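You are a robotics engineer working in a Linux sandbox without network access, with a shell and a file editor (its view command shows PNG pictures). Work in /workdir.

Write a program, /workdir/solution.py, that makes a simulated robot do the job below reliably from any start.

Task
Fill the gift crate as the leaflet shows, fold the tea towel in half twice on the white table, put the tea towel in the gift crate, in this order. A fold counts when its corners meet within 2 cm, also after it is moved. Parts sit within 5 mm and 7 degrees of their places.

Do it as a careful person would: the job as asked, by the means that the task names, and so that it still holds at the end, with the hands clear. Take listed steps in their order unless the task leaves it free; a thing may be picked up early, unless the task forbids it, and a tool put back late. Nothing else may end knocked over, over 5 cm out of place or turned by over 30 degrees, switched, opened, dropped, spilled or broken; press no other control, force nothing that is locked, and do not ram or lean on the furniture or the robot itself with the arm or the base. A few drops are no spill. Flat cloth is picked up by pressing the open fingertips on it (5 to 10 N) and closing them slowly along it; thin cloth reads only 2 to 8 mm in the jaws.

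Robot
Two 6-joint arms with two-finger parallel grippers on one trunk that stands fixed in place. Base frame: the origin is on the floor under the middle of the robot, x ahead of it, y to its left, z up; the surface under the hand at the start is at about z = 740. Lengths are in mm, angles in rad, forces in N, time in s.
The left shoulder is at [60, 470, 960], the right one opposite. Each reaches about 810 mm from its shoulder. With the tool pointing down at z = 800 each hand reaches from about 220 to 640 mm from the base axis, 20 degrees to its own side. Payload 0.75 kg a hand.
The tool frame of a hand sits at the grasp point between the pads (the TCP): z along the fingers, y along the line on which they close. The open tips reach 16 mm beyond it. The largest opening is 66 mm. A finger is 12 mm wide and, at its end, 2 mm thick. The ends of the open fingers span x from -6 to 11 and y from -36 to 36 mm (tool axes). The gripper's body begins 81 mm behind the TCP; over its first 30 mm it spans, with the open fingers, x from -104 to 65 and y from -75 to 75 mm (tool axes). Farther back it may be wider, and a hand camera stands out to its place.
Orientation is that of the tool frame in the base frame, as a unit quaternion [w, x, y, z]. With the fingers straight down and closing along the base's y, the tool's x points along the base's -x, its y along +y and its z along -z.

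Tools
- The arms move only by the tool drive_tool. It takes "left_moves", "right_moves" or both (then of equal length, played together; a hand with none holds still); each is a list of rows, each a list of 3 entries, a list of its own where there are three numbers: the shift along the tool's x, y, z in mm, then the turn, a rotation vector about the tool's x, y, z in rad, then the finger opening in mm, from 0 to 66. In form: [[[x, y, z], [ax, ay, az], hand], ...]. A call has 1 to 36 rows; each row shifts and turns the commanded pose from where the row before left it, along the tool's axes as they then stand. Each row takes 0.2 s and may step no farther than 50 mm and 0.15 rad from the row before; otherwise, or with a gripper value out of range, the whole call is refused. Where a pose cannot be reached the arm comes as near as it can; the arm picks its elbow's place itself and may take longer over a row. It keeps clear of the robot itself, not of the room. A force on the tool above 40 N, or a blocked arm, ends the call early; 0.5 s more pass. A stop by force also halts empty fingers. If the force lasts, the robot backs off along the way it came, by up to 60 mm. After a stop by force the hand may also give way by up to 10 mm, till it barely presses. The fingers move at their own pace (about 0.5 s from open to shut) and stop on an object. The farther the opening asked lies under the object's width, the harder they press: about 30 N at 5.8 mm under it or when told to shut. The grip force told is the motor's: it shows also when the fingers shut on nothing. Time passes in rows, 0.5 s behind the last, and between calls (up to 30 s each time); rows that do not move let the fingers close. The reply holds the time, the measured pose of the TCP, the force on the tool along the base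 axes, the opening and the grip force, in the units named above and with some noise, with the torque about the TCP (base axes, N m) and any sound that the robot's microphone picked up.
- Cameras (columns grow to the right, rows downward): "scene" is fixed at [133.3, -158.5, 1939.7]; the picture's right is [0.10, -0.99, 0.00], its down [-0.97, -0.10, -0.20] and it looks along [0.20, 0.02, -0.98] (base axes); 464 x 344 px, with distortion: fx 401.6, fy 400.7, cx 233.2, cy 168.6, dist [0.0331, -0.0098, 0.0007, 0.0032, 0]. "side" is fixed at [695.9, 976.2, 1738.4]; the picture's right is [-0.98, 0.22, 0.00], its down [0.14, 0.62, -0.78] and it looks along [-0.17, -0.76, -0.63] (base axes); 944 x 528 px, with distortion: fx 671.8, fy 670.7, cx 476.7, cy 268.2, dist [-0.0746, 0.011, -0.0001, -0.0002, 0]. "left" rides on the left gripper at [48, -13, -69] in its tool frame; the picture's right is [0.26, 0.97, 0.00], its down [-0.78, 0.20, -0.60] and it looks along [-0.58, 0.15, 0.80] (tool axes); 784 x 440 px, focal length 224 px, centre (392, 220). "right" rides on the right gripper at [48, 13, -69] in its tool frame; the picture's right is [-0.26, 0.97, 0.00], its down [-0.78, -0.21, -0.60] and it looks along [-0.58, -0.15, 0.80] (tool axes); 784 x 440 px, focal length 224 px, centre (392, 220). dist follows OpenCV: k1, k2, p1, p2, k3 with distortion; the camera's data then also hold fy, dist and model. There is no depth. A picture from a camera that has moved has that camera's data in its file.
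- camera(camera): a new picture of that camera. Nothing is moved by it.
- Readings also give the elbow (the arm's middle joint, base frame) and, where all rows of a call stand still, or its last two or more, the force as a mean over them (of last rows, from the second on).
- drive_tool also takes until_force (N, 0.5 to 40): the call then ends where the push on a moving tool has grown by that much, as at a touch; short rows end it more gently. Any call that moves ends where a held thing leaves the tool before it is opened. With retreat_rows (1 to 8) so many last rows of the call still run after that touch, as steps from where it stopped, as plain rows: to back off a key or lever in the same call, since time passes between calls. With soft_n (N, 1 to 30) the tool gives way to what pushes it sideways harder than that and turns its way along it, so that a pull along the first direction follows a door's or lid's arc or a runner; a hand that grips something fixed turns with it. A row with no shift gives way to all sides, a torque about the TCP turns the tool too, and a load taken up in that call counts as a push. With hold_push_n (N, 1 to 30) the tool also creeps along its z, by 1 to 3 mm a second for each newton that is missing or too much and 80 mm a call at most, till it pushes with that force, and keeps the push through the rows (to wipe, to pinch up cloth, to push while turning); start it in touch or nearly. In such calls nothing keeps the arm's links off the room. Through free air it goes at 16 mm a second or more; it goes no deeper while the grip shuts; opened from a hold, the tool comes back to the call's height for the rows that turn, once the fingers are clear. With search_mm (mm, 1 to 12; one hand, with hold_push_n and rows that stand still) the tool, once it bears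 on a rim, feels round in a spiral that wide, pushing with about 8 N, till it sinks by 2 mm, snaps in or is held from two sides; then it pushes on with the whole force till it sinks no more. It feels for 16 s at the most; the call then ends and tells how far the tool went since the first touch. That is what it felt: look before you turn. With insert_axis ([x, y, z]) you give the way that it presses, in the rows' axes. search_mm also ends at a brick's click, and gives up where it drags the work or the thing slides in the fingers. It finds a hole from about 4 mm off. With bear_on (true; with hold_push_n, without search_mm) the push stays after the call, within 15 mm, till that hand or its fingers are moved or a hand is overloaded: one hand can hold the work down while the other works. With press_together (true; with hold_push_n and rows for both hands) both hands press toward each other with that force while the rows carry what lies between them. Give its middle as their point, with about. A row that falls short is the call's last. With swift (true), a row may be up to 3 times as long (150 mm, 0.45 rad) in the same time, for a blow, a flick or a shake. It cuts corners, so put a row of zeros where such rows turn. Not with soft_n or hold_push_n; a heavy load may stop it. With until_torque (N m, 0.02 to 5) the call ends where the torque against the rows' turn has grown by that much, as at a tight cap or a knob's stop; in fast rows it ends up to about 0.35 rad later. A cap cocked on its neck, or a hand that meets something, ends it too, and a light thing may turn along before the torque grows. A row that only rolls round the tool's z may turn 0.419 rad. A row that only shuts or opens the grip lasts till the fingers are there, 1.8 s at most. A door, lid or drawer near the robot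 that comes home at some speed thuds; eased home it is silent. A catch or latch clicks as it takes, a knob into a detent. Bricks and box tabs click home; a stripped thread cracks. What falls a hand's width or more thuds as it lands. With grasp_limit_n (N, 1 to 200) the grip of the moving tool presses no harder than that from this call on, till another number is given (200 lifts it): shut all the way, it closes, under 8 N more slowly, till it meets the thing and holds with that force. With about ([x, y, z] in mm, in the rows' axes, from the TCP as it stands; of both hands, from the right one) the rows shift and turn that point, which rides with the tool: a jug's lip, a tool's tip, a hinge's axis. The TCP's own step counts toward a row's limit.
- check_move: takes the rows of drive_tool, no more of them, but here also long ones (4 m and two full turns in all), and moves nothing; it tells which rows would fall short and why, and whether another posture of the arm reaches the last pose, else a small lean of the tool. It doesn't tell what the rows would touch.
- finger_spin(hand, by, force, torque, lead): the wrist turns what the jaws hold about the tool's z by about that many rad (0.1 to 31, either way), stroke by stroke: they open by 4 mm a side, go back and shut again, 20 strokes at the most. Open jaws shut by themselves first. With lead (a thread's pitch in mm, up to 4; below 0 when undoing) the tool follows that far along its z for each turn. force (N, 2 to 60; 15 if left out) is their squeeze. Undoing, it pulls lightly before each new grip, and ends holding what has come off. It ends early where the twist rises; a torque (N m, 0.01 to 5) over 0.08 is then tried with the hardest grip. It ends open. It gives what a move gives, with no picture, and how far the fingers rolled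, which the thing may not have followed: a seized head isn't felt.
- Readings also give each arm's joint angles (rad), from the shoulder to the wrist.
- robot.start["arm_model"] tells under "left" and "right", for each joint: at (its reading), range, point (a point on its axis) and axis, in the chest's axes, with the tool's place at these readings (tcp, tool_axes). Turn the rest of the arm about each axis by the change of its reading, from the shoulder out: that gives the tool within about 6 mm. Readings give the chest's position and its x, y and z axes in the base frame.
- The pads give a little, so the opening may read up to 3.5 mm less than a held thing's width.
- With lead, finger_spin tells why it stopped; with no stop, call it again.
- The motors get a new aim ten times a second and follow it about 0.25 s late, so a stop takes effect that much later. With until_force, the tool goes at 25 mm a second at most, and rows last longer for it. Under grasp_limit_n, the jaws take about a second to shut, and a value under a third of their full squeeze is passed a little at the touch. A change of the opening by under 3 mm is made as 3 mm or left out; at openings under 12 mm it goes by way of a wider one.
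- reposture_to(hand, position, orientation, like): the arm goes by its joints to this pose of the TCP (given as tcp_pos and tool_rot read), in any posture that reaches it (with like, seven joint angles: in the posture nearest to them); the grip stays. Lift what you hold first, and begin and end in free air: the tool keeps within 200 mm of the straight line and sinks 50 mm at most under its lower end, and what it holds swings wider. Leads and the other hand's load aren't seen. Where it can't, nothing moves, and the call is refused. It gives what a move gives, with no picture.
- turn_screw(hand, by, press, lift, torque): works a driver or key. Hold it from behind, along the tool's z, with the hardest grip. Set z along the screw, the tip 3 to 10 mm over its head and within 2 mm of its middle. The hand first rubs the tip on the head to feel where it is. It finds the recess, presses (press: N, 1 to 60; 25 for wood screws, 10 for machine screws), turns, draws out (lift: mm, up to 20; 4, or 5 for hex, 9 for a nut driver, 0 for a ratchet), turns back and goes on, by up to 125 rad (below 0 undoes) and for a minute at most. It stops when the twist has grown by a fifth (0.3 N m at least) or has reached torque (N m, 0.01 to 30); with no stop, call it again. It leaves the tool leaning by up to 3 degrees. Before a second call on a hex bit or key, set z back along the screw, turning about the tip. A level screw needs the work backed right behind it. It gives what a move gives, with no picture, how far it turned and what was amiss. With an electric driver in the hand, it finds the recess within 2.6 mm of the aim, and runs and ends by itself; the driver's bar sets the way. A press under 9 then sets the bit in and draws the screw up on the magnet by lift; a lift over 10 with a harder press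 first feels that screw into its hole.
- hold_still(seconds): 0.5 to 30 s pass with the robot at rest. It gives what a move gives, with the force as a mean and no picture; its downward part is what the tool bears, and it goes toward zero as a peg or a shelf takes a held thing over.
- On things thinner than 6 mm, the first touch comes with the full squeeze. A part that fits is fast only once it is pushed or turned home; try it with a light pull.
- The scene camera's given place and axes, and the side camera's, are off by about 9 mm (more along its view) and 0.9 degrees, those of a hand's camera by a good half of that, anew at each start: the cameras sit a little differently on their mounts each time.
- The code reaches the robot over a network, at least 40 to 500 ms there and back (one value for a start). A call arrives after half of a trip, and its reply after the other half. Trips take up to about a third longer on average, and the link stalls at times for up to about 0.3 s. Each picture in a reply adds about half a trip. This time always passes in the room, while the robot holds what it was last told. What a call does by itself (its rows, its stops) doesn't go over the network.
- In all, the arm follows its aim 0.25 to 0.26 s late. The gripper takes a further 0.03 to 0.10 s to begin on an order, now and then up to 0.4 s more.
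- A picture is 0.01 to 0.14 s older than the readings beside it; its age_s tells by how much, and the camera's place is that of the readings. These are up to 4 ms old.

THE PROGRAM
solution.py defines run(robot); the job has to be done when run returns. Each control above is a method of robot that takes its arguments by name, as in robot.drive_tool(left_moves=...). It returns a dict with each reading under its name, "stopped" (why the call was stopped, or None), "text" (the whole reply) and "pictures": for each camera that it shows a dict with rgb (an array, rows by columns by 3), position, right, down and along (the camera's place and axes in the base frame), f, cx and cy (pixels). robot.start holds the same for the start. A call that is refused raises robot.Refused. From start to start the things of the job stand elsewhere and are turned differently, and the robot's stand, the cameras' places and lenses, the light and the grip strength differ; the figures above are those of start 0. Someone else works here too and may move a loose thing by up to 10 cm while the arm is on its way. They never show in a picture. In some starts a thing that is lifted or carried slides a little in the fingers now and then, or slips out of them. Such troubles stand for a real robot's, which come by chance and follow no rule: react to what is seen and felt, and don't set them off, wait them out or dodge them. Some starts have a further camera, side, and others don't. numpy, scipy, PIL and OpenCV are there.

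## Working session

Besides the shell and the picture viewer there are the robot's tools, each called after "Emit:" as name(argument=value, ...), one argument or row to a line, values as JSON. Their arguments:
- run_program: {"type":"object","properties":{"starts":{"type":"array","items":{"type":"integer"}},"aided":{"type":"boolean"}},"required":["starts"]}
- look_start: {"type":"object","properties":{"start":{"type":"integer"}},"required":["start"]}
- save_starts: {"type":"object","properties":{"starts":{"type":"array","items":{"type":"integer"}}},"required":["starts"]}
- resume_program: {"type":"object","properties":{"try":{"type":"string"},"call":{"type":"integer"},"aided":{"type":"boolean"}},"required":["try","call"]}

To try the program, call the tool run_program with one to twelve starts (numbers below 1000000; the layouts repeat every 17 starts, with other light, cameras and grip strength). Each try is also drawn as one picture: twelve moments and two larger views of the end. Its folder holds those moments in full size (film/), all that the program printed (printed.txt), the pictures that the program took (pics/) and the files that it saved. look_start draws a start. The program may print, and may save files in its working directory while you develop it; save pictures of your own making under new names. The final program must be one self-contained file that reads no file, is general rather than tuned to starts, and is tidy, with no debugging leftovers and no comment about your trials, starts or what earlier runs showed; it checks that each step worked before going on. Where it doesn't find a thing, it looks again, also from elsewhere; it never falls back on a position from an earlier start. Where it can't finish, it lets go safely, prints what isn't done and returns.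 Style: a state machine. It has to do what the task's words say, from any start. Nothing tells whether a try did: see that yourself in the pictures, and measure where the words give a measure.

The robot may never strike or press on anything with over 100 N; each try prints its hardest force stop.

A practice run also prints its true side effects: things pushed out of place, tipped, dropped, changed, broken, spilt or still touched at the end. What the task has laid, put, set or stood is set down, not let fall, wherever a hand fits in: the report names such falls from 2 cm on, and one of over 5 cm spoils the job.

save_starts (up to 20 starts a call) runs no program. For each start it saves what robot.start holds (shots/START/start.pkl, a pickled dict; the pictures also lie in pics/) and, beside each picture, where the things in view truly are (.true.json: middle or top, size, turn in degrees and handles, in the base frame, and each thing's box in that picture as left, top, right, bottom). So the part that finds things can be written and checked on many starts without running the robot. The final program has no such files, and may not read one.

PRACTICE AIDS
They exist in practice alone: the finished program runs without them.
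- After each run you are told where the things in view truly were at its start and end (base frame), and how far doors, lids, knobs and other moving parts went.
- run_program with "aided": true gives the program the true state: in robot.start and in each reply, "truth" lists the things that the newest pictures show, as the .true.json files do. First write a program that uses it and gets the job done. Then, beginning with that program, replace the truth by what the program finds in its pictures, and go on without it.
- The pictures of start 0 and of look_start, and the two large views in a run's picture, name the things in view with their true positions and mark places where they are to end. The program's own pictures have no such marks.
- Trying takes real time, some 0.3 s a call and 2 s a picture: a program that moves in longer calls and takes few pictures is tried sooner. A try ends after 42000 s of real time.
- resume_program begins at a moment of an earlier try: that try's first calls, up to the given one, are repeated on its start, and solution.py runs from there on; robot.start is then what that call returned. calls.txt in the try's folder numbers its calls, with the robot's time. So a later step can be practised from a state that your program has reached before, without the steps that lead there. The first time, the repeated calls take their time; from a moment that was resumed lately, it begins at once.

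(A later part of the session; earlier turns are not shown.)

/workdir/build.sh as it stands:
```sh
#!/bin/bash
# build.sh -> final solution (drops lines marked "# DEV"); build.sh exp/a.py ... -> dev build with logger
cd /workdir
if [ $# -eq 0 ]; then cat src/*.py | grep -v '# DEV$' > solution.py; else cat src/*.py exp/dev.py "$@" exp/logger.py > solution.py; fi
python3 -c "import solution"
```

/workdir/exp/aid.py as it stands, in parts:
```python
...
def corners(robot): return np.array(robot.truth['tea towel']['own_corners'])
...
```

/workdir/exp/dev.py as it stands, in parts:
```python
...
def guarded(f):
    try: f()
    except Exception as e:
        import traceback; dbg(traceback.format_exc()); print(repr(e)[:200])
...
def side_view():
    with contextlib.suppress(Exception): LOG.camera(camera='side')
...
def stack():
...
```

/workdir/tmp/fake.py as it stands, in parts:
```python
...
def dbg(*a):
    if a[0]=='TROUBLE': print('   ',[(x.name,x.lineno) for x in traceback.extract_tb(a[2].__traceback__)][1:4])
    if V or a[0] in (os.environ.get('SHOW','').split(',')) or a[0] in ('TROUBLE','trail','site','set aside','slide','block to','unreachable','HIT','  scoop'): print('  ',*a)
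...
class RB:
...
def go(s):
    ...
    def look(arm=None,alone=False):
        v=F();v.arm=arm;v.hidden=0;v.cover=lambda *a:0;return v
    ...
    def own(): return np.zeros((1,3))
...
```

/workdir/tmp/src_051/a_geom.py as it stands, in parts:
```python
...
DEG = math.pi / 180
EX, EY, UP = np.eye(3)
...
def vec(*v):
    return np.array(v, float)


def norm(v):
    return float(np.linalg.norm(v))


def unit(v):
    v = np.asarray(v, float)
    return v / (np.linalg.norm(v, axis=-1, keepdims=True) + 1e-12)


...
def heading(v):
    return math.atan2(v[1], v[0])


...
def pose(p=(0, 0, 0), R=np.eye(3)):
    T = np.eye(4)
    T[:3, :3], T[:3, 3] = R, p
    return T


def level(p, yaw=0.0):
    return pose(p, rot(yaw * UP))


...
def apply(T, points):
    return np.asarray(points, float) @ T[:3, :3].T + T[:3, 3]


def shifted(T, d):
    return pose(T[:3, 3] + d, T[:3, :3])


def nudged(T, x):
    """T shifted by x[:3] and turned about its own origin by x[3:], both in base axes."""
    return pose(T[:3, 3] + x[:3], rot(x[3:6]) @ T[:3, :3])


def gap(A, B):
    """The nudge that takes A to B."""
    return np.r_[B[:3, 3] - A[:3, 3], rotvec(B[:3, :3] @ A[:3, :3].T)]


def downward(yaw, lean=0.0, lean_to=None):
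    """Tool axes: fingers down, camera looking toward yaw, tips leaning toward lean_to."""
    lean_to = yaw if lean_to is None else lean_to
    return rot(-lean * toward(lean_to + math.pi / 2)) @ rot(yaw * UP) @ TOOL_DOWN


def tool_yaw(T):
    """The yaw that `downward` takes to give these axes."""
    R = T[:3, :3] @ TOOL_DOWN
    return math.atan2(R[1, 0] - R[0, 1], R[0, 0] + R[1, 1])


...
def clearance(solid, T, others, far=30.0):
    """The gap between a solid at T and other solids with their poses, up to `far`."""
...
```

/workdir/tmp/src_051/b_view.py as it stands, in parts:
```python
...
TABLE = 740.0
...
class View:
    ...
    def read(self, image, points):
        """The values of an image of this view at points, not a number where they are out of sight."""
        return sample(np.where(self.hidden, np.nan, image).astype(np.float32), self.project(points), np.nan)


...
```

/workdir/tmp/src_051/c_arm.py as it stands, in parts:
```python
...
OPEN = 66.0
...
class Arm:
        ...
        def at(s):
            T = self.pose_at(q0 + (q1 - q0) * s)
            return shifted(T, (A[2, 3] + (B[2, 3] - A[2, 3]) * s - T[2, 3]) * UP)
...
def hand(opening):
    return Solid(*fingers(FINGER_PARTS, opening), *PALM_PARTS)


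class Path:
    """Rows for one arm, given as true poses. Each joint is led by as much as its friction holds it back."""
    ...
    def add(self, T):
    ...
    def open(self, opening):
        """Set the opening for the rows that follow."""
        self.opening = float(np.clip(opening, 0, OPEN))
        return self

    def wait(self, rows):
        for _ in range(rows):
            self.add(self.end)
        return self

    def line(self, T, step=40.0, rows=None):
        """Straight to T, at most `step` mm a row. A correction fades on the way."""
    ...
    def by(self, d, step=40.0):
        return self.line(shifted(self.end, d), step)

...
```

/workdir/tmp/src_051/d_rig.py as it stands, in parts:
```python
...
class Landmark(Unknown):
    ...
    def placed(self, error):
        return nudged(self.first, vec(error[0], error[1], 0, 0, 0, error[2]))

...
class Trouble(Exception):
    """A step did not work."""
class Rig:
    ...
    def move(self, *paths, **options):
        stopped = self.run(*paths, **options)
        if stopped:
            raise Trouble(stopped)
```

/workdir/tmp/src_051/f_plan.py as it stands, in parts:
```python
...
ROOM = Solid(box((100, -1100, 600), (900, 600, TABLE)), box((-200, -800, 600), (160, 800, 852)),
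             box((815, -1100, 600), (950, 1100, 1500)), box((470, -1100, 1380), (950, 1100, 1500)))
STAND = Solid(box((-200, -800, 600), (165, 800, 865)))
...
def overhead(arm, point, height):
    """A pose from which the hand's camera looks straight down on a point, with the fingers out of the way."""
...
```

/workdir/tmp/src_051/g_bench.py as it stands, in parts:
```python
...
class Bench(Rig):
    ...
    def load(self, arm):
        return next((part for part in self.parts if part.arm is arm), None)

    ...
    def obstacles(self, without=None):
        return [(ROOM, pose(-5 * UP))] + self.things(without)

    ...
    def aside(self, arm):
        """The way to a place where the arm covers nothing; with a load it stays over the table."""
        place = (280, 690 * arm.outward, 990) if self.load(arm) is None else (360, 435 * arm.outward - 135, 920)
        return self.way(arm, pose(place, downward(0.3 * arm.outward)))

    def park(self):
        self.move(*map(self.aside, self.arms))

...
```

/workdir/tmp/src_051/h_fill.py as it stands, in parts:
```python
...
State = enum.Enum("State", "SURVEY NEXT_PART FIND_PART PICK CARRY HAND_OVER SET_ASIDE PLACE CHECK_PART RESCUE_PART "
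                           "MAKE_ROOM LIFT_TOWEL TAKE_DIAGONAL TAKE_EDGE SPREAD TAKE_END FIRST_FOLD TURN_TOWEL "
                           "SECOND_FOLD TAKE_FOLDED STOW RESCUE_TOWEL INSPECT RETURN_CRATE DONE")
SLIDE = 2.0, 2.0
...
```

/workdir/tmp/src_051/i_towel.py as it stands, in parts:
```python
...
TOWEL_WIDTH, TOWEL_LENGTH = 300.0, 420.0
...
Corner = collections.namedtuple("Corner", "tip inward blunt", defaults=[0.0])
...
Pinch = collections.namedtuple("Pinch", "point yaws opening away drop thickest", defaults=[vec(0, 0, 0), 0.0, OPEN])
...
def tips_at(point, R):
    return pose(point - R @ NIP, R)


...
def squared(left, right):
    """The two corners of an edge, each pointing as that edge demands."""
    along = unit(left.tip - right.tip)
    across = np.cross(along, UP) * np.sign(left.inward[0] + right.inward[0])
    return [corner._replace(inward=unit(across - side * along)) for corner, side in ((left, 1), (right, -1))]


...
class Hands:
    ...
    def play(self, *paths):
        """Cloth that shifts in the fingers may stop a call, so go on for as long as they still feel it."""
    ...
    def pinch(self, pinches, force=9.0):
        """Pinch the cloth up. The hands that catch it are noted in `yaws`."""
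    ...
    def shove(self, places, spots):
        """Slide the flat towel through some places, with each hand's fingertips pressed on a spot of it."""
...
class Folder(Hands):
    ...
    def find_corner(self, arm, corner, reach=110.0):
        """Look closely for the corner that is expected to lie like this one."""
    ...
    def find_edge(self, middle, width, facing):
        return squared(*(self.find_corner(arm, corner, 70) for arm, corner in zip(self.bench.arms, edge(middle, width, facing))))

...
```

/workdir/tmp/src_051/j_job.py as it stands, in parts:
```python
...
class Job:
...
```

```bash
cd /workdir && cat src/g_bench.py; cat tmp/fake.py | head -90
```

```text
# --------------------------------------------------------------------------
# The bench: what stands where, and moving and looking among it
# --------------------------------------------------------------------------

WORK_AREA, CELL = ((190, -680), (810, 520)), 3.0
FLOOR = floor_plan(*WORK_AREA, CELL, TABLE)


def near(T, reach):
    return T[:2, 3] - reach, T[:2, 3] + reach


def at_floor(grid, points):
    """The values under points of a grid that is laid out like FLOOR."""
    return sample(grid, (np.asarray(points) - FLOOR[0, 0])[:, 1::-1] / CELL)


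def standing(T, z=TABLE):
    return level(at_height(T[:3, 3], z), heading(T[:3, 0]))


def table_edges(view):
    """Where the white table ends toward the robot, and on the left."""
    light = np.nan_to_num(view.read(view.shades.min(-1), FLOOR), nan=-3)
    x, y = FLOOR[:, 0, 0], FLOOR[0, :, 1]
    along_x = np.percentile(light[:, abs(y) < 330], 70, axis=1)
    along_y = np.percentile(light[abs(x - 460) < 150], 70, axis=0)
    rise, fall = (ndimage.gaussian_filter1d(np.exp(profile), 2, order=1) for profile in (along_x, along_y))
    return x[(rise * (x < 340)).argmax()], y[(fall * (y > 250)).argmin()]


class Bench(Rig):
    def __init__(self, robot):
        super().__init__(robot)
        self.parts = leaflet_parts()
        self.marks = {}  # model: landmark, for the things that stand still
        self.fixtures = {}  # model: pose, for the holder, the leaflet and the block
        self.heap = []  # the room that the crumpled towel takes up, as an obstacle
        self.edges = None  # the table's near x and its left y

    @property
    def crate(self):
        return self.marks[CRATE].pose

    def other(self, arm):
        return self.left if arm is self.right else self.right

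    def nearest(self, point):
        return self.left if point[1] > 0 else self.right

    def resting(self, model, T):
        """The pose near T in which a thing stands or lies on the table or the crate's floor; T if it leans on something."""
        middle = model.middle
        ground = TABLE + Crate.FLOOR * (abs(apply(inv(self.crate) @ T, middle)[:2]).max() < Crate.INNER)
        flat = level(at_height(apply(T, middle), ground), heading(T[:3, 2]) + math.pi / 2) @ model.lying
        for still in (standing(T, ground), flat):
            if still[:3, 2] @ T[:3, 2] > 0.98 and norm(apply(still, middle) - apply(T, middle)) < 7:
                return still
        return T

    def forget(self, part):
        """The part, with its stand, no longer serves as a landmark."""
        self.marks = {model: mark for model, mark in self.marks.items() if part.model not in model.members}

    def load(self, arm):
        return next((part for part in self.parts if part.arm is arm), None)

    def things(self, without=None):
        """The rigid things on the table, each with its pose."""
        found = list(self.fixtures.items())
        found += [(part.model, part.pose) for part in self.parts
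                  if part.pose is not None and part is not without and not part.packed]
        if CRATE in self.marks:
            found += [(CRATE, self.crate)] + [(part.model, self.crate @ part.home) for part in self.parts if part.packed]
        return found

    def obstacles(self, without=None):
        return [(ROOM, pose(-5 * UP))] + self.things(without)

    def surroundings(self, arm):
        """All that an arm has to pass: the obstacles, the towel, and the other arm with its load."""
        other = self.other(arm)
        found, load = self.obstacles() + [(hand(round(other.width)), other.pose)], self.load(other)
        found += [(Solid(other.parts()[-2]), pose())] + self.heap
        return found + ([] if load is None else [(load.model, other.pose @ load.in_hand)])

    def free_space(self, things):
        """For each point of FLOOR, how far it is from these things and from the table's edges."""
        free = ((FLOOR[..., 0] > self.edges[0]) & (FLOOR[..., 1] < self.edges[1])).astype(np.uint8)
        for solid, T in things:
            cells = (apply(T, solid.points) - FLOOR[0, 0])[:, 1::-1] / CELL
            cv2.fillConvexPoly(free, cv2.convexHull(cells.round().astype(np.int32)), 0)
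        return ndimage.distance_transform_edt(free) * CELL

    def way(self, arm, T, opening=None):
        return route(arm, T, arm.opening if opening is None else opening, self.load(arm), self.surroundings(arm))

    def go(self, arm, T, opening=None):
        self.move(self.way(arm, T, opening))

    def aside(self, arm):
        """The way to a place where the arm covers nothing; with a load it stays over the table."""
        place = (280, 690 * arm.outward, 990) if self.load(arm) is None else (360, 435 * arm.outward - 135, 920)
        return self.way(arm, pose(place, downward(0.3 * arm.outward)))

    def park(self):
        self.move(*map(self.aside, self.arms))

    def make_way(self, arm, T, reach):
        if norm(arm.pose[:3, 3] - T[:3, 3]) < reach:
            self.move(self.aside(arm))

    def squeeze(self, arm, opening):
        self.move(Path(arm).open(opening).wait(1))

    def withdraw(self, arm, d, step=12.0):
        """Go straight by d, as far as that is in reach."""
        self.move(Path(arm).line(reachable(arm, arm.goal, d), step))

    def peek(self, arm, point, distance, yaw=0.0, lean=0.25):
        self.go(arm, gaze(arm, point, distance, yaw, lean), OPEN)
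        return self.look(arm)

    def mark(self, model, view, fit):
        self.marks[model] = self.survey.landmark(fit.pose)
        self.sighted(view, self.marks[model], fit)

    def recognise(self, view, model, shift=4.0, turn=0.015):
        """Look for a standing thing where it was, and learn from it. Tells whether it shows there."""
        pivot = None if view.arm is None else pose(view.arm.pose[:3, 3])
        fit = model.fit(view, self.marks[model].pose, shift, turn, pivot)
        seen = fit.merit > 0.5 and fit.used.mean() > (0.15 if model is CRATE else 0.5)
        dbg('  rec', view.arm and view.arm.side, model.colour, len(model.parts), fit.count, fit.merit, g6(fit.x)) if fit.count else 0  # DEV
        if seen:
            self.sighted(view, self.marks[model], fit)
        return seen

    def observe(self, view, first=None):
        """Learn from all the standing things in a view, beginning with one that may be far off."""
        if view.arm is not None and view.arm.width > 50:
            self.seat_camera(view)
        if first is None or self.recognise(view, first, 7.0, 0.035):
            for model in [model for model in self.marks if model is not first]:
                self.recognise(view, model)

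    def views(self, last=None):
        """Views to look for a thing in, each with its area: where it was last, then from above, then from all around."""
        if last is not None:
            yield self.peek(self.nearest(last[:3, 3]), at_height(last[:3, 3], TABLE), 330), near(last, 150)
        self.park()
        yield self.look(), WORK_AREA
        spots = [vec(x, y, TABLE) for x in (620, 380) for y in (330, 110, -110, -330, -550)]
        for spot in spots if last is None else sorted(spots, key=lambda spot: norm(spot - last[:3, 3])):
            seeker = self.nearest(spot)
            self.move(self.aside(self.other(seeker)))
            yield self.peek(seeker, spot, 380), near(pose(spot), 230)

    def search(self, find):
        """The first view that shows a thing, and the fit in it."""
        for view, area in self.views():
            fit = find(view, *area)
            dbg('  search', view.arm and view.arm.side, fit and fit.merit, fit and fit.pose[:3, 3])  # DEV
            if fit is not None:
                return view, fit
        raise Trouble("it is nowhere to be seen")

    def acquire(self, arm, model, find, distance):
        """First sight of a landmark by a hand whose camera may still be off by some degrees."""
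        place = self.marks[model].pose
        for yaw, lean in ((0, 0.1), (0.5, 0.3), (-0.5, 0.3)):
            view = self.peek(arm, place[:3, 3], distance, yaw, lean)
            rough = find(view, *near(place, 90))
            guesses = [place]
            if rough is not None:
                turn = wrap(heading(rough.pose[:3, 0]) - heading(place[:3, 0]), math.pi / 2)
                guesses.append(level(rough.pose[:3, 3], heading(place[:3, 0]) + turn))
            fit = max((model.fit(view, guess, shift, 0.05, pose(pivot[:3, 3])) for guess in guesses
                       for shift, pivot in ((18, arm.pose), (10, guess))), key=lambda fit: fit.merit)
            dbg('  acquire', arm.side, rough and rough.merit, fit.count, fit.merit, g6(fit.x))  # DEV
            if fit.merit > 0.45 and fit.used.mean() > 0.4:
                return view, fit
        raise Trouble("the hand's camera does not show it")

    def locate_crate(self):
        """Find the crate and which way it faces, and calibrate the right arm on it."""
        def weigh(view, fit):
            pivot = None if view.arm is None else pose(view.arm.pose[:3, 3])
            first = fit.pose @ QUARTERS[-round(heading((inv(mark.first) @ fit.pose)[:3, 0]) / (math.pi / 2))]
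            fits = [CRATE.fit(view, first @ turn, 2, 0.008, pivot) for turn in QUARTERS]
            best = max(fits, key=lambda fit: fit.merit)
            dbg('  crate', fit.count, [round(f.merit, 2) for f in fits], g6(fit.x))  # DEV
            if best.merit > 0.5:
                self.sighted(view, mark, best)
            merits[:] += [fit.merit for fit in fits]
            mark.turn = QUARTERS[merits.argmax()]
        self.marks.pop(CRATE, None)
        view, fit = self.search(find_crate)
        mark, merits = self.survey.landmark(fit.pose), np.zeros(4)
        self.marks[CRATE] = mark
        weigh(view, fit)
        weigh(*self.acquire(self.right, CRATE, find_crate, 330))
        for distance, yaw, lean in ((280, 0.7, 0.5), (250, 1.6, 0.1), (250, -0.6, -0.1), (220, -1.5, 0.5)):
            view = self.peek(self.right, self.crate[:3, 3], distance, yaw, lean)
            self.seat_camera(view)
            weigh(view, CRATE.fit(view, self.crate, 7, 0.035, pose(self.right.pose[:3, 3])))

    def follow_crate(self):
        """See from above whether the crate has been moved."""
        self.park()
        view, before = self.masked(self.look()), self.crate
        fit = find_crate(view, *near(before, 130))
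        if fit is not None:
            turned = min((fit.pose @ turn for turn in QUARTERS), key=lambda T: norm(gap(before, T)[3:]))
            dbg('  follow', g6(gap(before, turned)))  # DEV
            if norm(gap(before, turned) * (1, 1, 0, 0, 0, 150)) > 8:
                self.mark(CRATE, view, CRATE.fit(view, standing(turned), (4, 4, 1), 0.012))

    def masked(self, view, without=None, models=()):
        """The view with all the parts hidden that are packed or held, and the things of some models."""
        view = copy.copy(view)
        placed = [apply(T, piece) for model, T in self.things() if model in models for piece in model.parts]
        for part in self.parts:
            if part is not without and (part.packed or part.arm is not None):
                T = self.crate @ part.home if part.packed else part.arm.pose @ part.in_hand
                placed += [apply(T, piece) for piece in part.model.parts]
        view.hidden = view.hidden | view.cover(placed, 1 if models else 3)
        return view

    def towel_pixels(self, view):
        """The largest patches of red checks in a view, as a mask."""
        jars = view.cover([apply(T, model.points) for model, T in self.things() if model in JARS.values()], 3)
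        red = (view.shades @ vec(1, -1.8, 0.8) > 0.11) & (view.shades[..., 0] > -1.9) & (view.hidden | jars == 0)
        labels, count = ndimage.label(red, np.ones((3, 3)))
        sizes = np.r_[0, np.bincount(labels.ravel())[1:]]
        return (ndimage.binary_fill_holes((sizes > max(150, sizes.max() / 6))[labels]) > view.hidden).astype(np.uint8)

    def towel_points(self, view, area=WORK_AREA, cell=CELL, z=TABLE + 2):
        """The points of a level grid that the towel covers."""
        plan = floor_plan(*area, cell, z)
        return plan[sample(255 * self.towel_pixels(view), view.project(plan)) > 127]

    def look_at_crate(self, arm):
        """A view of the crate, in which it lies exactly where it is thought to stand. Follows it if it has slid."""
        view = self.look(arm)
        bare = self.masked(view)
        fit = CRATE.fit(bare, self.crate, (4, 4, 2), 0.012, pose(arm.pose[:3, 3]))
        dbg('  crate', arm.side, fit.count, fit.merit, g6(fit.x))  # DEV
        if fit.count >= 15 and fit.score > 0.38:
            if arm is self.right and (norm(fit.x[:2]) > 2.5 or abs(fit.x[5]) > 0.012):
                self.mark(CRATE, bare, fit)
            else:
                self.sighted(bare, self.marks[CRATE], fit)
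            view.T = bare.T if arm is self.right else self.crate @ inv(fit.pose) @ bare.T
        elif fit.count >= 15 and arm is self.right:
            raise Trouble("the crate is not where it was")
        return view

    def check_load(self, part, *views):
        """Make sure that the hand still holds the part, and measure how."""
        arm = part.arm
        if not part.grip.fits(arm.width):
            raise Trouble("it is not in the fingers")
        belief = Belief(arm.pose @ part.in_hand, (2, 0.6, 2), (0.015, 0.05, 0.015), arm.pose @ pose(TIP - 6 * UP))
        for view in views or [self.look(arm)]:
            fit = part.model.refit(self.masked(view, part), belief, self.crate if views else None)
            dbg('  load', view.arm.side, part.name, arm.width, fit.count, fit.merit, g6(fit.x), 'err', err(part, fit.pose), rel_err(self, part, fit.pose))  # DEV
            if fit.merit > 0.35 + 0.35 * ramp(norm(fit.x[3:]), 0.06, 0.14):
                belief = fit
        part.in_hand = inv(arm.pose) @ belief.pose
"dry run of the whole job against a kinematic stand-in (no pictures): tests planning and code paths"
exec(open('exp/v2.py').read()); exec(open('exp/dev.py').read())
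import time,traceback,sys,os
LAY=pickle.load(open('tmp/lay.pkl','rb'));LF=pickle.load(open('tmp/leaf.pkl','rb'))
LF[1]=dict(centre=(779,146,873),yaw=-90);LF[10]=dict(centre=(737,65,873),yaw=-87)
V='-v' in sys.argv
def dbg(*a):
    if a[0]=='TROUBLE': print('   ',[(x.name,x.lineno) for x in traceback.extract_tb(a[2].__traceback__)][1:4])
    if V or a[0] in (os.environ.get('SHOW','').split(',')) or a[0] in ('TROUBLE','trail','site','set aside','slide','block to','unreachable','HIT','  scoop'): print('  ',*a)
def checkpoint(j): dbg('==',j.state.name)
gaps=seat_err=stack=lambda *a:0
class F: pass
class RB:
    Refused=type("R",(Exception,),{})
    truth={}
    def camera(s,camera): pass
import os
if os.environ.get('EXP'): exec(open(os.environ['EXP']).read())
def go(s):
    global LOG,own
    LOG=r=RB();r.start,th=load(0);job=Job(r);b=job.bench;l=LAY[s];th=load(s)[1];r.truth={'tea towel':0};r.rows=0
    def run(*paths,**o):
        n=max((len(p.rows) for p in paths),default=0);r.rows+=n+4;worst=99
        for i in range(n):
            for p in paths:
                if not p.rows: continue
                a=p.arm;old=a.command;a.command,a.opening,a.aim,a.trim,a.play=p.rows[min(i,len(p.rows)-1)];a.joints=a.aim;a.reading=a.links(a.aim)[2]
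                g=gap(old,a.command);assert norm(g[:3])<150 and norm(g[3:])<.45,g
                a.width=max(a.opening,r.w.get(a,8 if job.state.name in('MAKE_ROOM','RETURN_CRATE') else 2))
                c=clearance(hand(round(a.width)),a.pose,b.things(job.packer.part)+[(hand(round(b.other(a).width)),b.other(a).pose),(ROOM,pose(-12*UP))],5)
                worst=min(worst,c)
                if c<0 and V: print('     hit',a.side,i,n,round(c),a.pose[:3,3].round(),[k for k,o in enumerate(b.things(job.packer.part)+[(hand(round(b.other(a).width)),b.other(a).pose)]) if clearance(hand(round(a.width)),a.pose,[o],5)<0])
        if worst<-3.5: dbg('HIT',job.state.name,round(worst),job.packer.part and job.packer.part.name)
    r.w={};b.run=run
    def look(arm=None,alone=False):
        v=F();v.arm=arm;v.hidden=0;v.cover=lambda *a:0;return v
    b.look=look;b.check_load=b.look_at_crate=b.follow_crate=lambda *a:None
    ci=job.packer.close_in
    def close_in(arm,part,grip,*a): r.w[arm]=grip.width;return ci(arm,part,grip,*a)
    job.packer.close_in=close_in;job.packer.sight=lambda arm,part,belief,m:belief
    pd=job.packer.put_down
    def put_down(*a): pd(*a);r.w={}
    job.packer.put_down=put_down
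    def cp(*a): r.w={};return True
    job.packer.seated=cp
    b.marks[CRATE]=b.survey.landmark(l['C']);t=LF[s];b.fixtures={HOLDER:l['H'],LEAFLET:level(at_height(t['centre'],740),(t['yaw']+90)*DEG)@pose((-96,0,0)),BLOCK:l['B']}
    t=th['white table_top']['top'];b.edges=(t[0]-310,t[1]+445);c=np.array(th['tea towel']['corners']);c[:,2]=740;b.heap=[(Solid(np.vstack([c,(c+c.mean(0))/2+55*UP])),pose())]
    for p in b.parts: p.pose=l['B']@IN_BLOCK if p.name=='divider' else l['H']@IN_HOLDER[p.name] if p.name in IN_HOLDER else l[p.name]
    f=job.folder
    def patch(v):
        n=job.state.name;S=f.site
        if n=='LIFT_TOWEL': return np.vstack([c,c*.9+.1*c.mean(0)])
        if n=='TAKE_EDGE': return np.array([S+(5,35,0),S+(5,140,0)])
        if n=='SECOND_FOLD' and f.yaws: X=tips(b.left)[0]+210;return np.array([(X,S[1],740),(X,S[1]+100,740)])
        if n=='SPREAD': return np.array([S+(5,0,0),S+(5,100,0)])
        if n=='STOW': return np.array([k.tip+75*EX for k in f.corners])
        return np.array([k.tip+d*EX for k in f.corners for d in (0,210 if n=='FIRST_FOLD' else 150)])
    f.patch=patch;b.towel_points=lambda v,area=None,*a,**k:np.zeros((1,3)) if area is None else np.tile(np.r_[np.mean(area,0),745],(400,1))
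    def own(): return np.zeros((1,3))
    f.corner_in=lambda v,e,r=0:(e,True)
    f.lowest_in=lambda a,g:((a.pose@a.seat)[:3,3],tips(b.other(a))+(30,-20,-(380+10*(s%8))))
    job.state=State.NEXT_PART
    if '-t' in sys.argv:
        for p in b.parts: p.packed=True
    if '-l' in sys.argv:
        rng=np.random.default_rng(s);np0=job.packer.next_part;job.make_room=lambda:State.DONE
        def nxt():
            st=np0();p=job.packer.part
            while p is not None:
                T=level((rng.uniform(290,620),rng.uniform(-450,-0) if 'jar' in p.name else rng.uniform(-300,330),740),rng.uniform(0,6.28))@p.model.lying
                if at_floor(b.free_space(b.things(p)+b.heap),apply(T,p.model.points)).min()>3: p.pose=T;print('  >',p.name,apply(T,p.model.high*UP/2)[:2].round(),round(heading(T[:3,2])/DEG),round(time.time()-t0));break
            return st
        job.packer.next_part=nxt
        def resc(): p=job.packer.part;p.arm=None;p.packed=True;r.w={};job.mishaps.clear();[setattr(a,'width',66) for a in b.arms];return State.NEXT_PART
        job.packer.rescue_part=resc
    b.park();t0=time.time()
    try: job.run()
    except Exception: print(traceback.format_exc(limit=-3))
    print(s,job.state.name,'sim',r.rows//5,'cpu',round(time.time()-t0),flush=True)
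for s in [int(a) for a in sys.argv[1:] if a[0]!='-'] or range(17): go(s)
```

```bash
cd /workdir && for f in runs/051_start*/dbg.txt; do echo -n "${f:14:3}: "; grep -h "== \|TROUBLE" $f | awk '/LIFT_TOWEL/{p=1} p' | sed -E 's/\[[0-9]+ ([0-9]+)s\] == (.*)/\2@\1/; s/\[([0-9]+) [0-9]+s\] TROUBLE [A-Z_]+ (.*)/!\1(\2)/; s/LIFT_TOWEL/\nL/; s/TAKE_DIAGONAL/D/; s/TAKE_EDGE/E/; s/SPREAD/S/; s/TAKE_END/T/; s/FIRST_FOLD/F1/; s/TURN_TOWEL/U/; s/SECOND_FOLD/F2/; s/TAKE_FOLDED/TF/; s/RESCUE_TOWEL/R/' | tr '\n' ' '; echo; done
```

```text
150:  L@448 D@465 E@501 S@536 T@553 S@573 F1@585 U@634 F2@668 TF@722  L@722 D@750 D@786 D@829 E@878 S@917 T@933 S@954 F1@965 U@1012 F2@1050 TF@1099 STOW@1116 INSPECT@1141 RETURN_CRATE@1142 
151:  L@563 D@583 E@607 S@642 D@663 E@701 S@760 T@777 S@798 T@814 S@835 T@852 S@877 D@898 E@958 S@997 D@1019 E@1040 S@1075 T@1092 S@1113 T@1130 S@1155 F1@1167 U@1216 F2@1251 TF@1301  L@1301 D@1320 D@1378 D@1410 D@1444 D@1477 D@1508 !946(the fingers do not catch it) R@1508  L@1522 D@1548 D@1582 !1009(it has left the fingers) R@1613  L@1627 D@1648 D@1682 E@1705 S@1744 T@1761 S@1781 F1@1792 U@1838 F2@1878 TF@1939 STOW@1958 INSPECT@1987 RETURN_CRATE@1988 
152:  L@666 D@696 E@733 S@780 T@801 S@827 F1@840 U@901 F2@941 TF@1008  L@1008 D@1063 D@1114 E@1141 S@1185 T@1205 S@1248 F1@1262 U@1325 F2@1366 TF@1441 STOW@1468 INSPECT@1504 RETURN_CRATE@1506 
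153:  L@653 D@678 E@718 S@757 T@774 S@796 F1@808 U@853 F2@898 TF@947  L@947 D@971 !642(the hands cannot get there) R@988  L@1002 D@1026 D@1062 E@1090 S@1133 T@1150 S@1172 F1@1184 U@1230 F2@1268 TF@1318 STOW@1335 INSPECT@1362 RETURN_CRATE@1364 
154:  L@579 D@604 E@648 S@691 T@708 S@730 F1@742 U@797 F2@834 TF@888  L@888 D@909 D@953 D@989 E@1013 S@1055 T@1073 S@1094 F1@1106 U@1160 F2@1197 TF@1251 STOW@1275 INSPECT@1302 RETURN_CRATE@1303 
155:  L@484 D@503 E@529 D@570 E@591 S@632 D@653 E@674 D@721 E@764 S@806 !532(it does not lie flat) R@818  L@827 D@848 D@880 E@937 S@976 D@998 E@1020 S@1060 T@1077 S@1096 F1@1108 U@1160 F2@1201 TF@1251  L@1251 D@1270 D@1304 D@1335 D@1367 D@1404 D@1437 !909(the fingers do not catch it) R@1437  L@1449 D@1475 D@1509 D@1542 D@1575 E@1598 S@1639 D@1660 E@1682 S@1723 T@1740 S@1760 F1@1772 U@1824 F2@1878 TF@1929 STOW@1946 INSPECT@1970 RETURN_CRATE@1971 
156:  L@562 D@580 E@606 S@642 T@658 S@678 F1@689 U@737 F2@776 TF@823  L@823 D@841 E@944 !698(it has left the fingers) R@974  L@988 D@1017 D@1049 !756(it has left the fingers) R@1069  L@1083 D@1108 D@1137 E@1156 S@1195 T@1212 S@1231 F1@1243 U@1291 F2@1326 TF@1384 STOW@1402 INSPECT@1430 RETURN_CRATE@1431 
157:  L@520 D@543 E@579 S@620 T@637 S@657 F1@669 U@713 F2@753 TF@804  L@804 D@822 D@858 D@902 D@933 D@966 D@997 !670(the fingers do not catch it) R@997  L@1010 D@1035 !710(it has left the fingers) R@1067  L@1081 D@1107 D@1156 E@1219 S@1259 T@1275 S@1295 F1@1307 U@1351 F2@1389 TF@1438 STOW@1454 INSPECT@1482 RETURN_CRATE@1484 
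158: 
159:  L@641 D@667 E@707 S@749 T@766 S@786 F1@798 U@846 F2@889 TF@945  L@945 D@969 D@1008 D@1041 D@1072 D@1106 E@1143 S@1186 D@1207 E@1228 S@1268 D@1289 E@1312 D@1370 E@1411 S@1452 T@1469 S@1490 T@1507 S@1528 T@1545 S@1566 !1017(it does not lie flat) R@1578  L@1588 D@1612 E@1638 S@1679 T@1696 S@1716 T@1733 S@1755 T@1772 S@1792 D@1813 E@1846 S@1887 T@1904 S@1924 F1@1936 U@1986 F2@2040 TF@2090 STOW@2107 INSPECT@2135 RETURN_CRATE@2136 
160:  L@585 D@607 E@635 S@683 T@700 S@722 F1@735 U@787 F2@822 TF@881  L@881 D@906 !559(the fingers do not catch it) R@955  L@971 D@1000 D@1039 E@1081 D@1142 E@1167 S@1211 D@1233 E@1281 D@1325 E@1350 !802(it does not lie flat) R@1387  L@1396 D@1424 D@1454 E@1479 S@1522 T@1540 S@1563 F1@1576 U@1629 F2@1670 TF@1729 STOW@1755 INSPECT@1786 RETURN_CRATE@1788 
161:  L@584 D@611 E@643 S@684 T@702 S@731 F1@743 U@798 F2@842 TF@917  L@917 D@940 D@984 D@1028 !586(it has left the fingers) R@1060  L@1075 D@1103 D@1142 E@1183 S@1228 T@1247 S@1271 F1@1284 U@1338 F2@1389 TF@1449 STOW@1468 INSPECT@1500 RETURN_CRATE@1502 
```

```bash
cd /workdir && cat > exp/w1.py <<'E'

import os
K = int((os.getcwd().split('start') + ['0'])[1] or 0) // 17
def outline(self):
    "the pose of the doubled towel's middle, x from the open edge to the spine"
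    arms = self.bench.arms
    self.corners = squared(*map(self.find_corner, arms, self.corners, (60, 60)))
    place = self.placed(210)
    far = [self.find_corner(arm, Corner(apply(place, (105, 150 * arm.outward, 0)), place[:3, :3] @ unit((-1, -arm.outward, 0))), 60) for arm in arms]
    a, b = (self.corners[0].tip + self.corners[1].tip) / 2, (far[0].tip + far[1].tip) / 2
    dbg('outline', a, b, norm(self.corners[0].tip - self.corners[1].tip), norm(far[0].tip - far[1].tip), 'true', own().mean(0) + (3, -2, 0), stack())
    return level(a, heading(b - a)), norm(b - a)

def attitudes(self, track, spots):
    "for each arm a tool pose in the towel's frame that serves all along the track"
    def tours(arm, spot):
        for yaw, lean in itertools.product((0, math.pi), np.arange(-0.6, 0.95, 0.1)):
            G = tips_at(spot + (2.5 + max(3 * lean, -9 * lean)) * UP, downward(yaw, lean))
            poses = [place @ G for place in track]
            strain = max(map(arm.strain, poses))
            if strain < math.inf and all(clearance(hand(50 * (i == 0)), T, self.obstacles(), 13) > 12 for i, T in enumerate(poses)):
                yield strain + abs(lean - 0.2), G
    for (c1, A), (c2, B) in sorted(itertools.product(*map(tours, spots, spots.values())), key=lambda pair: pair[0][0] + pair[1][0]):
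        if all(clearance(hand(50), A, [(hand(4), shifted(B, h * UP))]) > 24 for h in (0, 40, 100)) and clearance(hand(50), shifted(A, 55 * UP), [(hand(4), shifted(B, 60 * UP))]) > 15:
            dbg('attitudes', c1, c2, [(round(tool_yaw(T) / DEG), round(math.asin(T[0, 2]) / DEG)) for T in (A, B)])
            return dict(zip(spots, (A, B)))
    raise Trouble("the hands cannot get there")

def carry(self, grips, places, step, rest=0):
    paths = [Path(arm) for arm in grips]
    for place in places:
        begin, way = self.now, gap(self.now, place)
        rows = math.ceil(norm(way * (1, 1, 1, 0, 0, 200)) / step + 0.01)
        for i in range(rows):
            for path in paths: path.add(nudged(begin, way * (i + 1) / rows) @ grips[path.arm])
        self.now = place
    self.play(*(p.wait(rest) for p in paths))

def snap(self, *words):
    self.bench.look(); side_view(); dbg(*words, [a.width for a in self.bench.arms], *own(), stack())

def mid_fold(self):
    b = self.bench
    H, s, force, first = (60, 100)[K % 2], (40, 60)[K // 2 % 2], (9, 16, 12)[K % 3], K // 4 % 2
    dbg('VARIANT', H, s, force, first)
    base, depth = outline(self)
    mid = base @ pose(105 * EX)
    site = self.site
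    up = lambda T, d: shifted(T, vec(*d))
    direct = [mid @ pose(d) for d in ((0, 0, 165), (0, 120, 165), (0, 115, 140), (0, 35, 108), (0, -85, 6))]
    gx = max(site[0] - 110, 185)
    edgy = [up(mid, (0, 0, 165))] + [level((x, site[1], TABLE + z), -math.pi / 2) for x, z in ((site[0] + 30, 165), (gx, 165), (gx, 95), (site[0] + 20, 75), (site[0] + 110, 45), (site[0] + 170, 6))]
    spots = {self.left: vec(s - 105, 0, 0), self.right: vec(depth - 105 - 22, 0, 0)}
    lays = [direct, edgy][::1 - 2 * first]
    try: grips = attitudes(self, [mid, *direct, *edgy], spots)
    except Trouble: lays = [direct, direct]; grips = attitudes(self, [mid, *direct], spots); dbg('direct only')
    self.aim = lambda pinches: {arm: mid @ grips[arm] for arm in pinches}
    b.move(b.aside(self.left))
    for k in range(3):
        self.pinch({self.right: Pinch(0, 0, 50)}, 11 + 3 * k)
        if self.right in self.yaws: break
    self.play(Path(self.right).line(up(mid @ grips[self.right], (0, 0, H)), 12))
    b.look(self.right); snap(self, 'SPINE')
    for k in range(3):
        self.pinch({self.left: Pinch(0, 0, 50)}, force + 3 * k)
        if self.left in self.yaws: break
    snap(self, 'EDGE')
    self.now = up(mid, (0, 0, H))
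    self.play(*(Path(arm).line(self.now @ G, rows=6) for arm, G in grips.items()))
    for track in lays:
        carry(self, grips, track[:1], 14, 2)
        [b.look(a) for a in b.arms]; snap(self, 'HUNG')
        if track is direct:
            carry(self, grips, track[1:2], 20, 4); carry(self, grips, track[2:4], 12); snap(self, 'TOUCH'); carry(self, grips, track[4:], 12)
        else:
            carry(self, grips, track[1:3], 20, 4); carry(self, grips, track[3:5], 14); snap(self, 'TOUCH'); carry(self, grips, track[5:], 12)
        snap(self, 'LAID', 'direct' if track is direct else 'edge')
        if track is lays[0] and len(lays) > 1 and not hasattr(self, 'again'):
            self.again = 1; carry(self, grips, [up(self.now, (0, 0, 160))], 14)
    del self.aim
    ahead = self.now[:3, 1] * (-1 if track is direct else 1); self.yaws = {}
    self.play(*(Path(arm).open(30).by(13 * ahead + 4 * UP, 7).by(24 * ahead + 14 * UP, 9).by(55 * UP, 20) for arm in b.arms))
    b.park(); snap(self, 'OPENED')
    b.go(self.left, overhead(self.left, self.now[:3, 3] - 70 * ahead, 270), OPEN); b.look(self.left); dbg('DONE', stack())
    return State.DONE
Folder.turn_towel = mid_fold
_init = Job.__init__
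def init(self, robot):
    _init(self, robot); self.packer.next_part = lambda: State.MAKE_ROOM
    if hasattr(LOG, 'n'): self.folder.rescue_towel = lambda f=self.folder.rescue_towel: f() if LOG.now < 450 else State.DONE
Job.__init__ = init
def run(robot): guarded(lambda: Job(robot).run())
E
EXP=exp/w1.py SHOW='attitudes,direct only' python tmp/fake.py -t 6 0 1 2 3 4 5 7 2>&1 | tail -60
```

```text
   slide [-0.   54.56  0.  ] -92.0 None
Stopped, because in step TURN_TOWEL the hands cannot get there. Not done: the towel is not folded and in the crate; the crate is not back in its place.
2 TURN_TOWEL sim 533 cpu 16
   site [310.   0. 740.] 349.51920611726615 -220.69908648804127
    [('mid_fold', 56), ('attitudes', 27)]
   TROUBLE TURN_TOWEL the hands cannot get there
    [('mid_fold', 56), ('attitudes', 27)]
   TROUBLE TURN_TOWEL the hands cannot get there
    [('mid_fold', 56), ('attitudes', 27)]
   TROUBLE TURN_TOWEL the hands cannot get there
Stopped, because in step TURN_TOWEL the hands cannot get there. Not done: the towel is not folded and in the crate.
3 TURN_TOWEL sim 496 cpu 15
   site [260.   0. 740.] 330.72346017060266 -130.22158969733016
   slide [   0.   -104.78    0.  ] 93.0 None
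   HIT MAKE_ROOM -4 None
   slide [0. 4. 0.] 93.0 None
    [('mid_fold', 56), ('attitudes', 27)]
   TROUBLE TURN_TOWEL the hands cannot get there
    [('mid_fold', 56), ('attitudes', 27)]
   TROUBLE TURN_TOWEL the hands cannot get there
    [('mid_fold', 56), ('attitudes', 27)]
   TROUBLE TURN_TOWEL the hands cannot get there
   slide [  0.   108.78   0.  ] 93.0 None
   slide [  0.   108.78   0.  ] 93.0 None
   slide [  0.   108.78   0.  ] 93.0 None
   slide [  0.   108.78   0.  ] 93.0 None
Stopped, because in step TURN_TOWEL the hands cannot get there. Not done: the towel is not folded and in the crate; the crate is not back in its place.
4 TURN_TOWEL sim 537 cpu 15
   site [260.   0. 740.] 275.61755403508494 -42.82630230142172
   slide [   0.   -192.17    0.  ] -174.0 None
   HIT MAKE_ROOM -5 None
   slide [0. 4. 0.] -174.0 None
    [('mid_fold', 56), ('attitudes', 27)]
   TROUBLE TURN_TOWEL the hands cannot get there
    [('mid_fold', 56), ('attitudes', 27)]
   TROUBLE TURN_TOWEL the hands cannot get there
    [('mid_fold', 56), ('attitudes', 27)]
   TROUBLE TURN_TOWEL the hands cannot get there
   slide [  0.   196.17   0.  ] -174.0 None
   slide [  0.   196.17   0.  ] -174.0 None
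   slide [  0.   196.17   0.  ] -174.0 None
   slide [  0.   196.17   0.  ] -174.0 None
Stopped, because in step TURN_TOWEL the hands cannot get there. Not done: the towel is not folded and in the crate; the crate is not back in its place.
5 TURN_TOWEL sim 544 cpu 16
   site [310. -50. 740.] 238.07324303790153 -73.82630230142175
   slide [   0.   -211.17    0.  ] -6.0 None
   HIT MAKE_ROOM -4 None
   slide [0. 4. 0.] -6.0 None
    [('mid_fold', 56), ('attitudes', 27)]
   TROUBLE TURN_TOWEL the hands cannot get there
    [('mid_fold', 56), ('attitudes', 27)]
   TROUBLE TURN_TOWEL the hands cannot get there
    [('mid_fold', 56), ('attitudes', 27)]
   TROUBLE TURN_TOWEL the hands cannot get there
   slide [  0.   215.17   0.  ] -6.0 None
   slide [  0.   215.17   0.  ] -6.0 None
   slide [  0.   215.17   0.  ] -6.0 None
   slide [  0.   215.17   0.  ] -6.0 None
Stopped, because in step TURN_TOWEL the hands cannot get there. Not done: the towel is not folded and in the crate; the crate is not back in its place.
7 TURN_TOWEL sim 545 cpu 16
```

```bash
cd /workdir && cat > tmp/w2.py <<'E'
exec(open('exp/v2.py').read())
class RB: pass
r=RB();r.start,_=load(0);b=Bench(r)
obs=[(ROOM, pose(-20 * UP)), (STAND, pose())]
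for X in (260,310):
  for name,x in (('near',X+50),('far',X+188)):
    for arm in b.arms:
      for y in (-90,0,120):
        out=[]
        for yaw in (0,math.pi):
          ok=[]
          for lean in np.arange(-.8,1.1,.1):
            Ts=[tips_at(vec(x,y,TABLE+h),downward(yaw,lean,0)) for h in (3,165)]
            if max(map(arm.strain,Ts))<math.inf and clearance(hand(50),Ts[0],obs,13)>12: ok.append(round(lean,1))
          out.append((min(ok),max(ok)) if ok else None)
        print(X,name,arm.side,y,out)
for yn,yf in itertools.product((0,math.pi),repeat=2):
  print('yaws near/far',yn,yf)
  for ln in (0.2,0.4,0.6,0.8):
    print(ln,[round(min(clearance(hand(50),tips_at(vec(0,0,0),downward(yn,ln,0)),[(hand(4),tips_at(vec(138,0,h),downward(yf,lf,0)))],90) for h in (0,40,80))) for lf in (-.2,0,.2,.4,.6)])
E
python tmp/w2.py; sed -n 100,116p src/a_geom.py; grep -n "^STAND\|^ROOM" -A3 src/*.py
```

```text
260 near left -90 [(np.float64(0.5), np.float64(0.6)), None]
260 near left 0 [(np.float64(-0.3), np.float64(0.6)), (np.float64(-0.4), np.float64(-0.0))]
260 near left 120 [(np.float64(-0.8), np.float64(0.6)), (np.float64(-0.8), np.float64(-0.0))]
260 near right -90 [(np.float64(-0.8), np.float64(0.6)), (np.float64(-0.8), np.float64(-0.0))]
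260 near right 0 [(np.float64(-0.3), np.float64(0.6)), (np.float64(-0.4), np.float64(-0.0))]
260 near right 120 [None, None]
260 far left -90 [None, None]
260 far left 0 [(np.float64(0.3), np.float64(1.0)), (np.float64(0.3), np.float64(0.8))]
260 far left 120 [(np.float64(-0.3), np.float64(1.0)), (np.float64(-0.3), np.float64(0.8))]
260 far right -90 [(np.float64(-0.1), np.float64(1.0)), (np.float64(-0.2), np.float64(0.8))]
260 far right 0 [(np.float64(0.3), np.float64(1.0)), (np.float64(0.3), np.float64(0.8))]
260 far right 120 [None, None]
310 near left -90 [None, None]
310 near left 0 [(np.float64(-0.1), np.float64(0.8)), (np.float64(-0.1), np.float64(0.7))]
310 near left 120 [(np.float64(-0.7), np.float64(0.8)), (np.float64(-0.8), np.float64(0.7))]
310 near right -90 [(np.float64(-0.6), np.float64(0.8)), (np.float64(-0.7), np.float64(0.7))]
310 near right 0 [(np.float64(-0.1), np.float64(0.8)), (np.float64(-0.1), np.float64(0.7))]
310 near right 120 [None, None]
310 far left -90 [None, None]
310 far left 0 [(np.float64(0.5), np.float64(1.0)), (np.float64(0.5), np.float64(0.8))]
310 far left 120 [(np.float64(-0.0), np.float64(1.0)), (np.float64(-0.1), np.float64(0.8))]
310 far right -90 [(np.float64(0.1), np.float64(1.0)), (np.float64(-0.0), np.float64(0.8))]
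310 far right 0 [(np.float64(0.5), np.float64(1.0)), (np.float64(0.5), np.float64(0.8))]
310 far right 120 [None, None]
yaws near/far 0 0
0.2 [11, -9, -17, -27, -30]
0.4 [34, 21, 1, -25, -28]
0.6 [66, 48, 28, 4, -28]
0.8 [86, 72, 58, 37, -7]
yaws near/far 0 3.141592653589793
0.2 [-9, -11, -33, -32, -31]
0.4 [-12, -14, -10, -35, -22]
0.6 [16, -3, -14, -16, -32]
0.8 [43, 23, 6, -13, -19]
yaws near/far 3.141592653589793 0
0.2 [51, 39, 21, 8, -14]
0.4 [71, 51, 34, 29, 6]
0.6 [78, 60, 47, 39, 22]
0.8 [86, 73, 62, 51, 38]
yaws near/far 3.141592653589793 3.141592653589793
0.2 [19, -3, -16, -25, -29]
0.4 [38, 11, -6, -16, -13]
0.6 [57, 29, -3, -6, -11]
0.8 [74, 43, 14, 8, -6]

def gap(A, B):
    """The nudge that takes A to B."""
    return np.r_[B[:3, 3] - A[:3, 3], rotvec(B[:3, :3] @ A[:3, :3].T)]


def downward(yaw, lean=0.0, lean_to=None):
    """Tool axes: fingers down, camera looking toward yaw, tips leaning toward lean_to."""
    lean_to = yaw if lean_to is None else lean_to
    return rot(-lean * toward(lean_to + math.pi / 2)) @ rot(yaw * UP) @ TOOL_DOWN


def tool_yaw(T):
    """The yaw that `downward` takes to give these axes."""
    R = T[:3, :3] @ TOOL_DOWN
    return math.atan2(R[1, 0] - R[0, 1], R[0, 0] + R[1, 1])

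src/f_plan.py:77:ROOM = Solid(box((100, -1100, 600), (900, 600, TABLE)), box((-200, -800, 600), (160, 800, 852)),
src/f_plan.py-78-             box((815, -1100, 600), (950, 1100, 1500)), box((470, -1100, 1380), (950, 1100, 1500)))
src/f_plan.py:79:STAND = Solid(box((-200, -800, 600), (165, 800, 865)))
src/f_plan.py-80-MEETINGS = [vec(400, 0, 880), vec(360, -50, 880), vec(360, 50, 880)]
src/f_plan.py-81-
src/f_plan.py-82-
```

```bash
cd /workdir && python - <<'E'
s=open('exp/w1.py').read()
a=s.index('def outline');b=s.index('def attitudes')
s=s[:a]+'''def outline(self):
    "the pose of the doubled towel's middle, x from the open edge to the spine"
    arms = self.bench.arms
    pivot, middle = self.site + 130 * EX, self.site + 140 * EX
    self.shove([self.placed(TOWEL_LENGTH / 2), level(pivot, -0.4), level(pivot, -1.1), level(middle, -1.6)], [vec(-70, 90, 4), vec(70, -90, 4)])
    near_ = self.corners = self.find_edge(middle - TOWEL_WIDTH / 2 * EX, TOWEL_LENGTH / 2, 1)
    place = self.placed(300)
    far = [self.find_corner(arm, Corner(apply(place, (150, 105 * arm.outward, 0)), place[:3, :3] @ unit((-1, -arm.outward, 0))), 60) for arm in arms]
    a, b = (near_[0].tip + far[0].tip) / 2, (near_[1].tip + far[1].tip) / 2
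    dbg('outline', a, b, norm(near_[0].tip - far[0].tip), norm(near_[1].tip - far[1].tip), 'true', own().mean(0) + (3, -2, 0), stack())
    return level(a, heading(b - a)), norm(b - a)

'''+s[b:]
a=s.index('    direct = ');b=s.index('    spots = ')
s=s[:a]+'''    at = lambda *stops: [level((x, site[1], TABLE + z), -math.pi / 2) for x, z in stops]
    gx = max(site[0] - 110, 185)
    direct = [up(mid, (0, 0, 165))] + at((site[0] - 5, 165), (site[0], 140), (site[0] + 80, 108), (site[0] + 200, 6))
    edgy = [up(mid, (0, 0, 165))] + at((site[0], 165), (gx, 165), (gx, 95), (site[0] + 10, 80), (site[0] + 90, 55), (site[0] + 170, 6))
'''+s[b:]
s=s.replace("ahead = self.now[:3, 1] * (-1 if track is direct else 1)","ahead = self.now[:3, 1]").replace("abs(lean - 0.2), G","abs(abs(lean) - 0.25), G").replace("np.arange(-0.6, 0.95, 0.1)","np.arange(-0.9, 0.95, 0.1)")
s=s.replace("            G = tips_at(spot + (2.5 + max(3 * lean, -9 * lean)) * UP, downward(yaw, lean))","            G = tips_at(spot + (2.5 + max(3 * lean, -9 * lean)) * UP, downward(yaw, lean))")
s=s.replace("    b.move(b.aside(self.left))\n","")
open('exp/w1.py','w').write(s)
E
EXP=exp/w1.py SHOW='attitudes,direct only' python tmp/fake.py -t 6 0 1 2 3 4 5 7 2>&1 | grep -v "slide\|MAKE_ROOM\|RETURN_CRATE" | tail -40
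```

```text
   site [310.  20. 740.] 292.55130680806974 -200.36534668857013
   attitudes 0.6105888516356031 1.01125744359077 [(0, 23), (180, -23)]
The crate is filled, and the folded towel lies in it.
6 DONE sim 241 cpu 7
   site [ 260. -100.  740.] 233.96179403673304 -341.6990864880413
   attitudes 1.1049194892409373 0.10805619750681614 [(0, 40), (180, -11)]
   direct only
The crate is filled, and the folded towel lies in it.
0 DONE sim 242 cpu 7
   site [310.   0. 740.] 298.0430782746449 -94.22158969733016
   attitudes 0.966804187161339 0.6411671845856219 [(0, 23), (180, -23)]
The crate is filled, and the folded towel lies in it.
1 DONE sim 268 cpu 7
   site [310. -10. 740.] 240.0970188405698 -194.43938694502762
   attitudes 1.0411226053382334 0.5903551226915287 [(180, 23), (180, -23)]
The crate is filled, and the folded towel lies in it.
2 DONE sim 259 cpu 7
   site [310.   0. 740.] 349.51920611726615 -220.69908648804127
   attitudes 0.966804187161339 0.6411671845856219 [(0, 23), (180, -23)]
The crate is filled, and the folded towel lies in it.
3 DONE sim 243 cpu 7
   site [260.   0. 740.] 330.72346017060266 -130.22158969733016
   attitudes 0.27520207140214437 0.3130021836004523 [(0, 23), (180, -23)]
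   direct only
The crate is filled, and the folded towel lies in it.
4 DONE sim 259 cpu 7
   site [260.   0. 740.] 275.61755403508494 -42.82630230142172
   attitudes 0.27520207140214437 0.3130021836004523 [(0, 23), (180, -23)]
   direct only
The crate is filled, and the folded towel lies in it.
5 DONE sim 268 cpu 7
   site [310. -50. 740.] 238.07324303790153 -73.82630230142175
   attitudes 1.6645737387086683 0.21995610589678774 [(180, 29), (180, -17)]
The crate is filled, and the folded towel lies in it.
7 DONE sim 272 cpu 7
```

```bash
cd /workdir && ./build.sh exp/w1.py && python -c "import ast;ast.parse(open('solution.py').read())"
```

```text
(no output)
```

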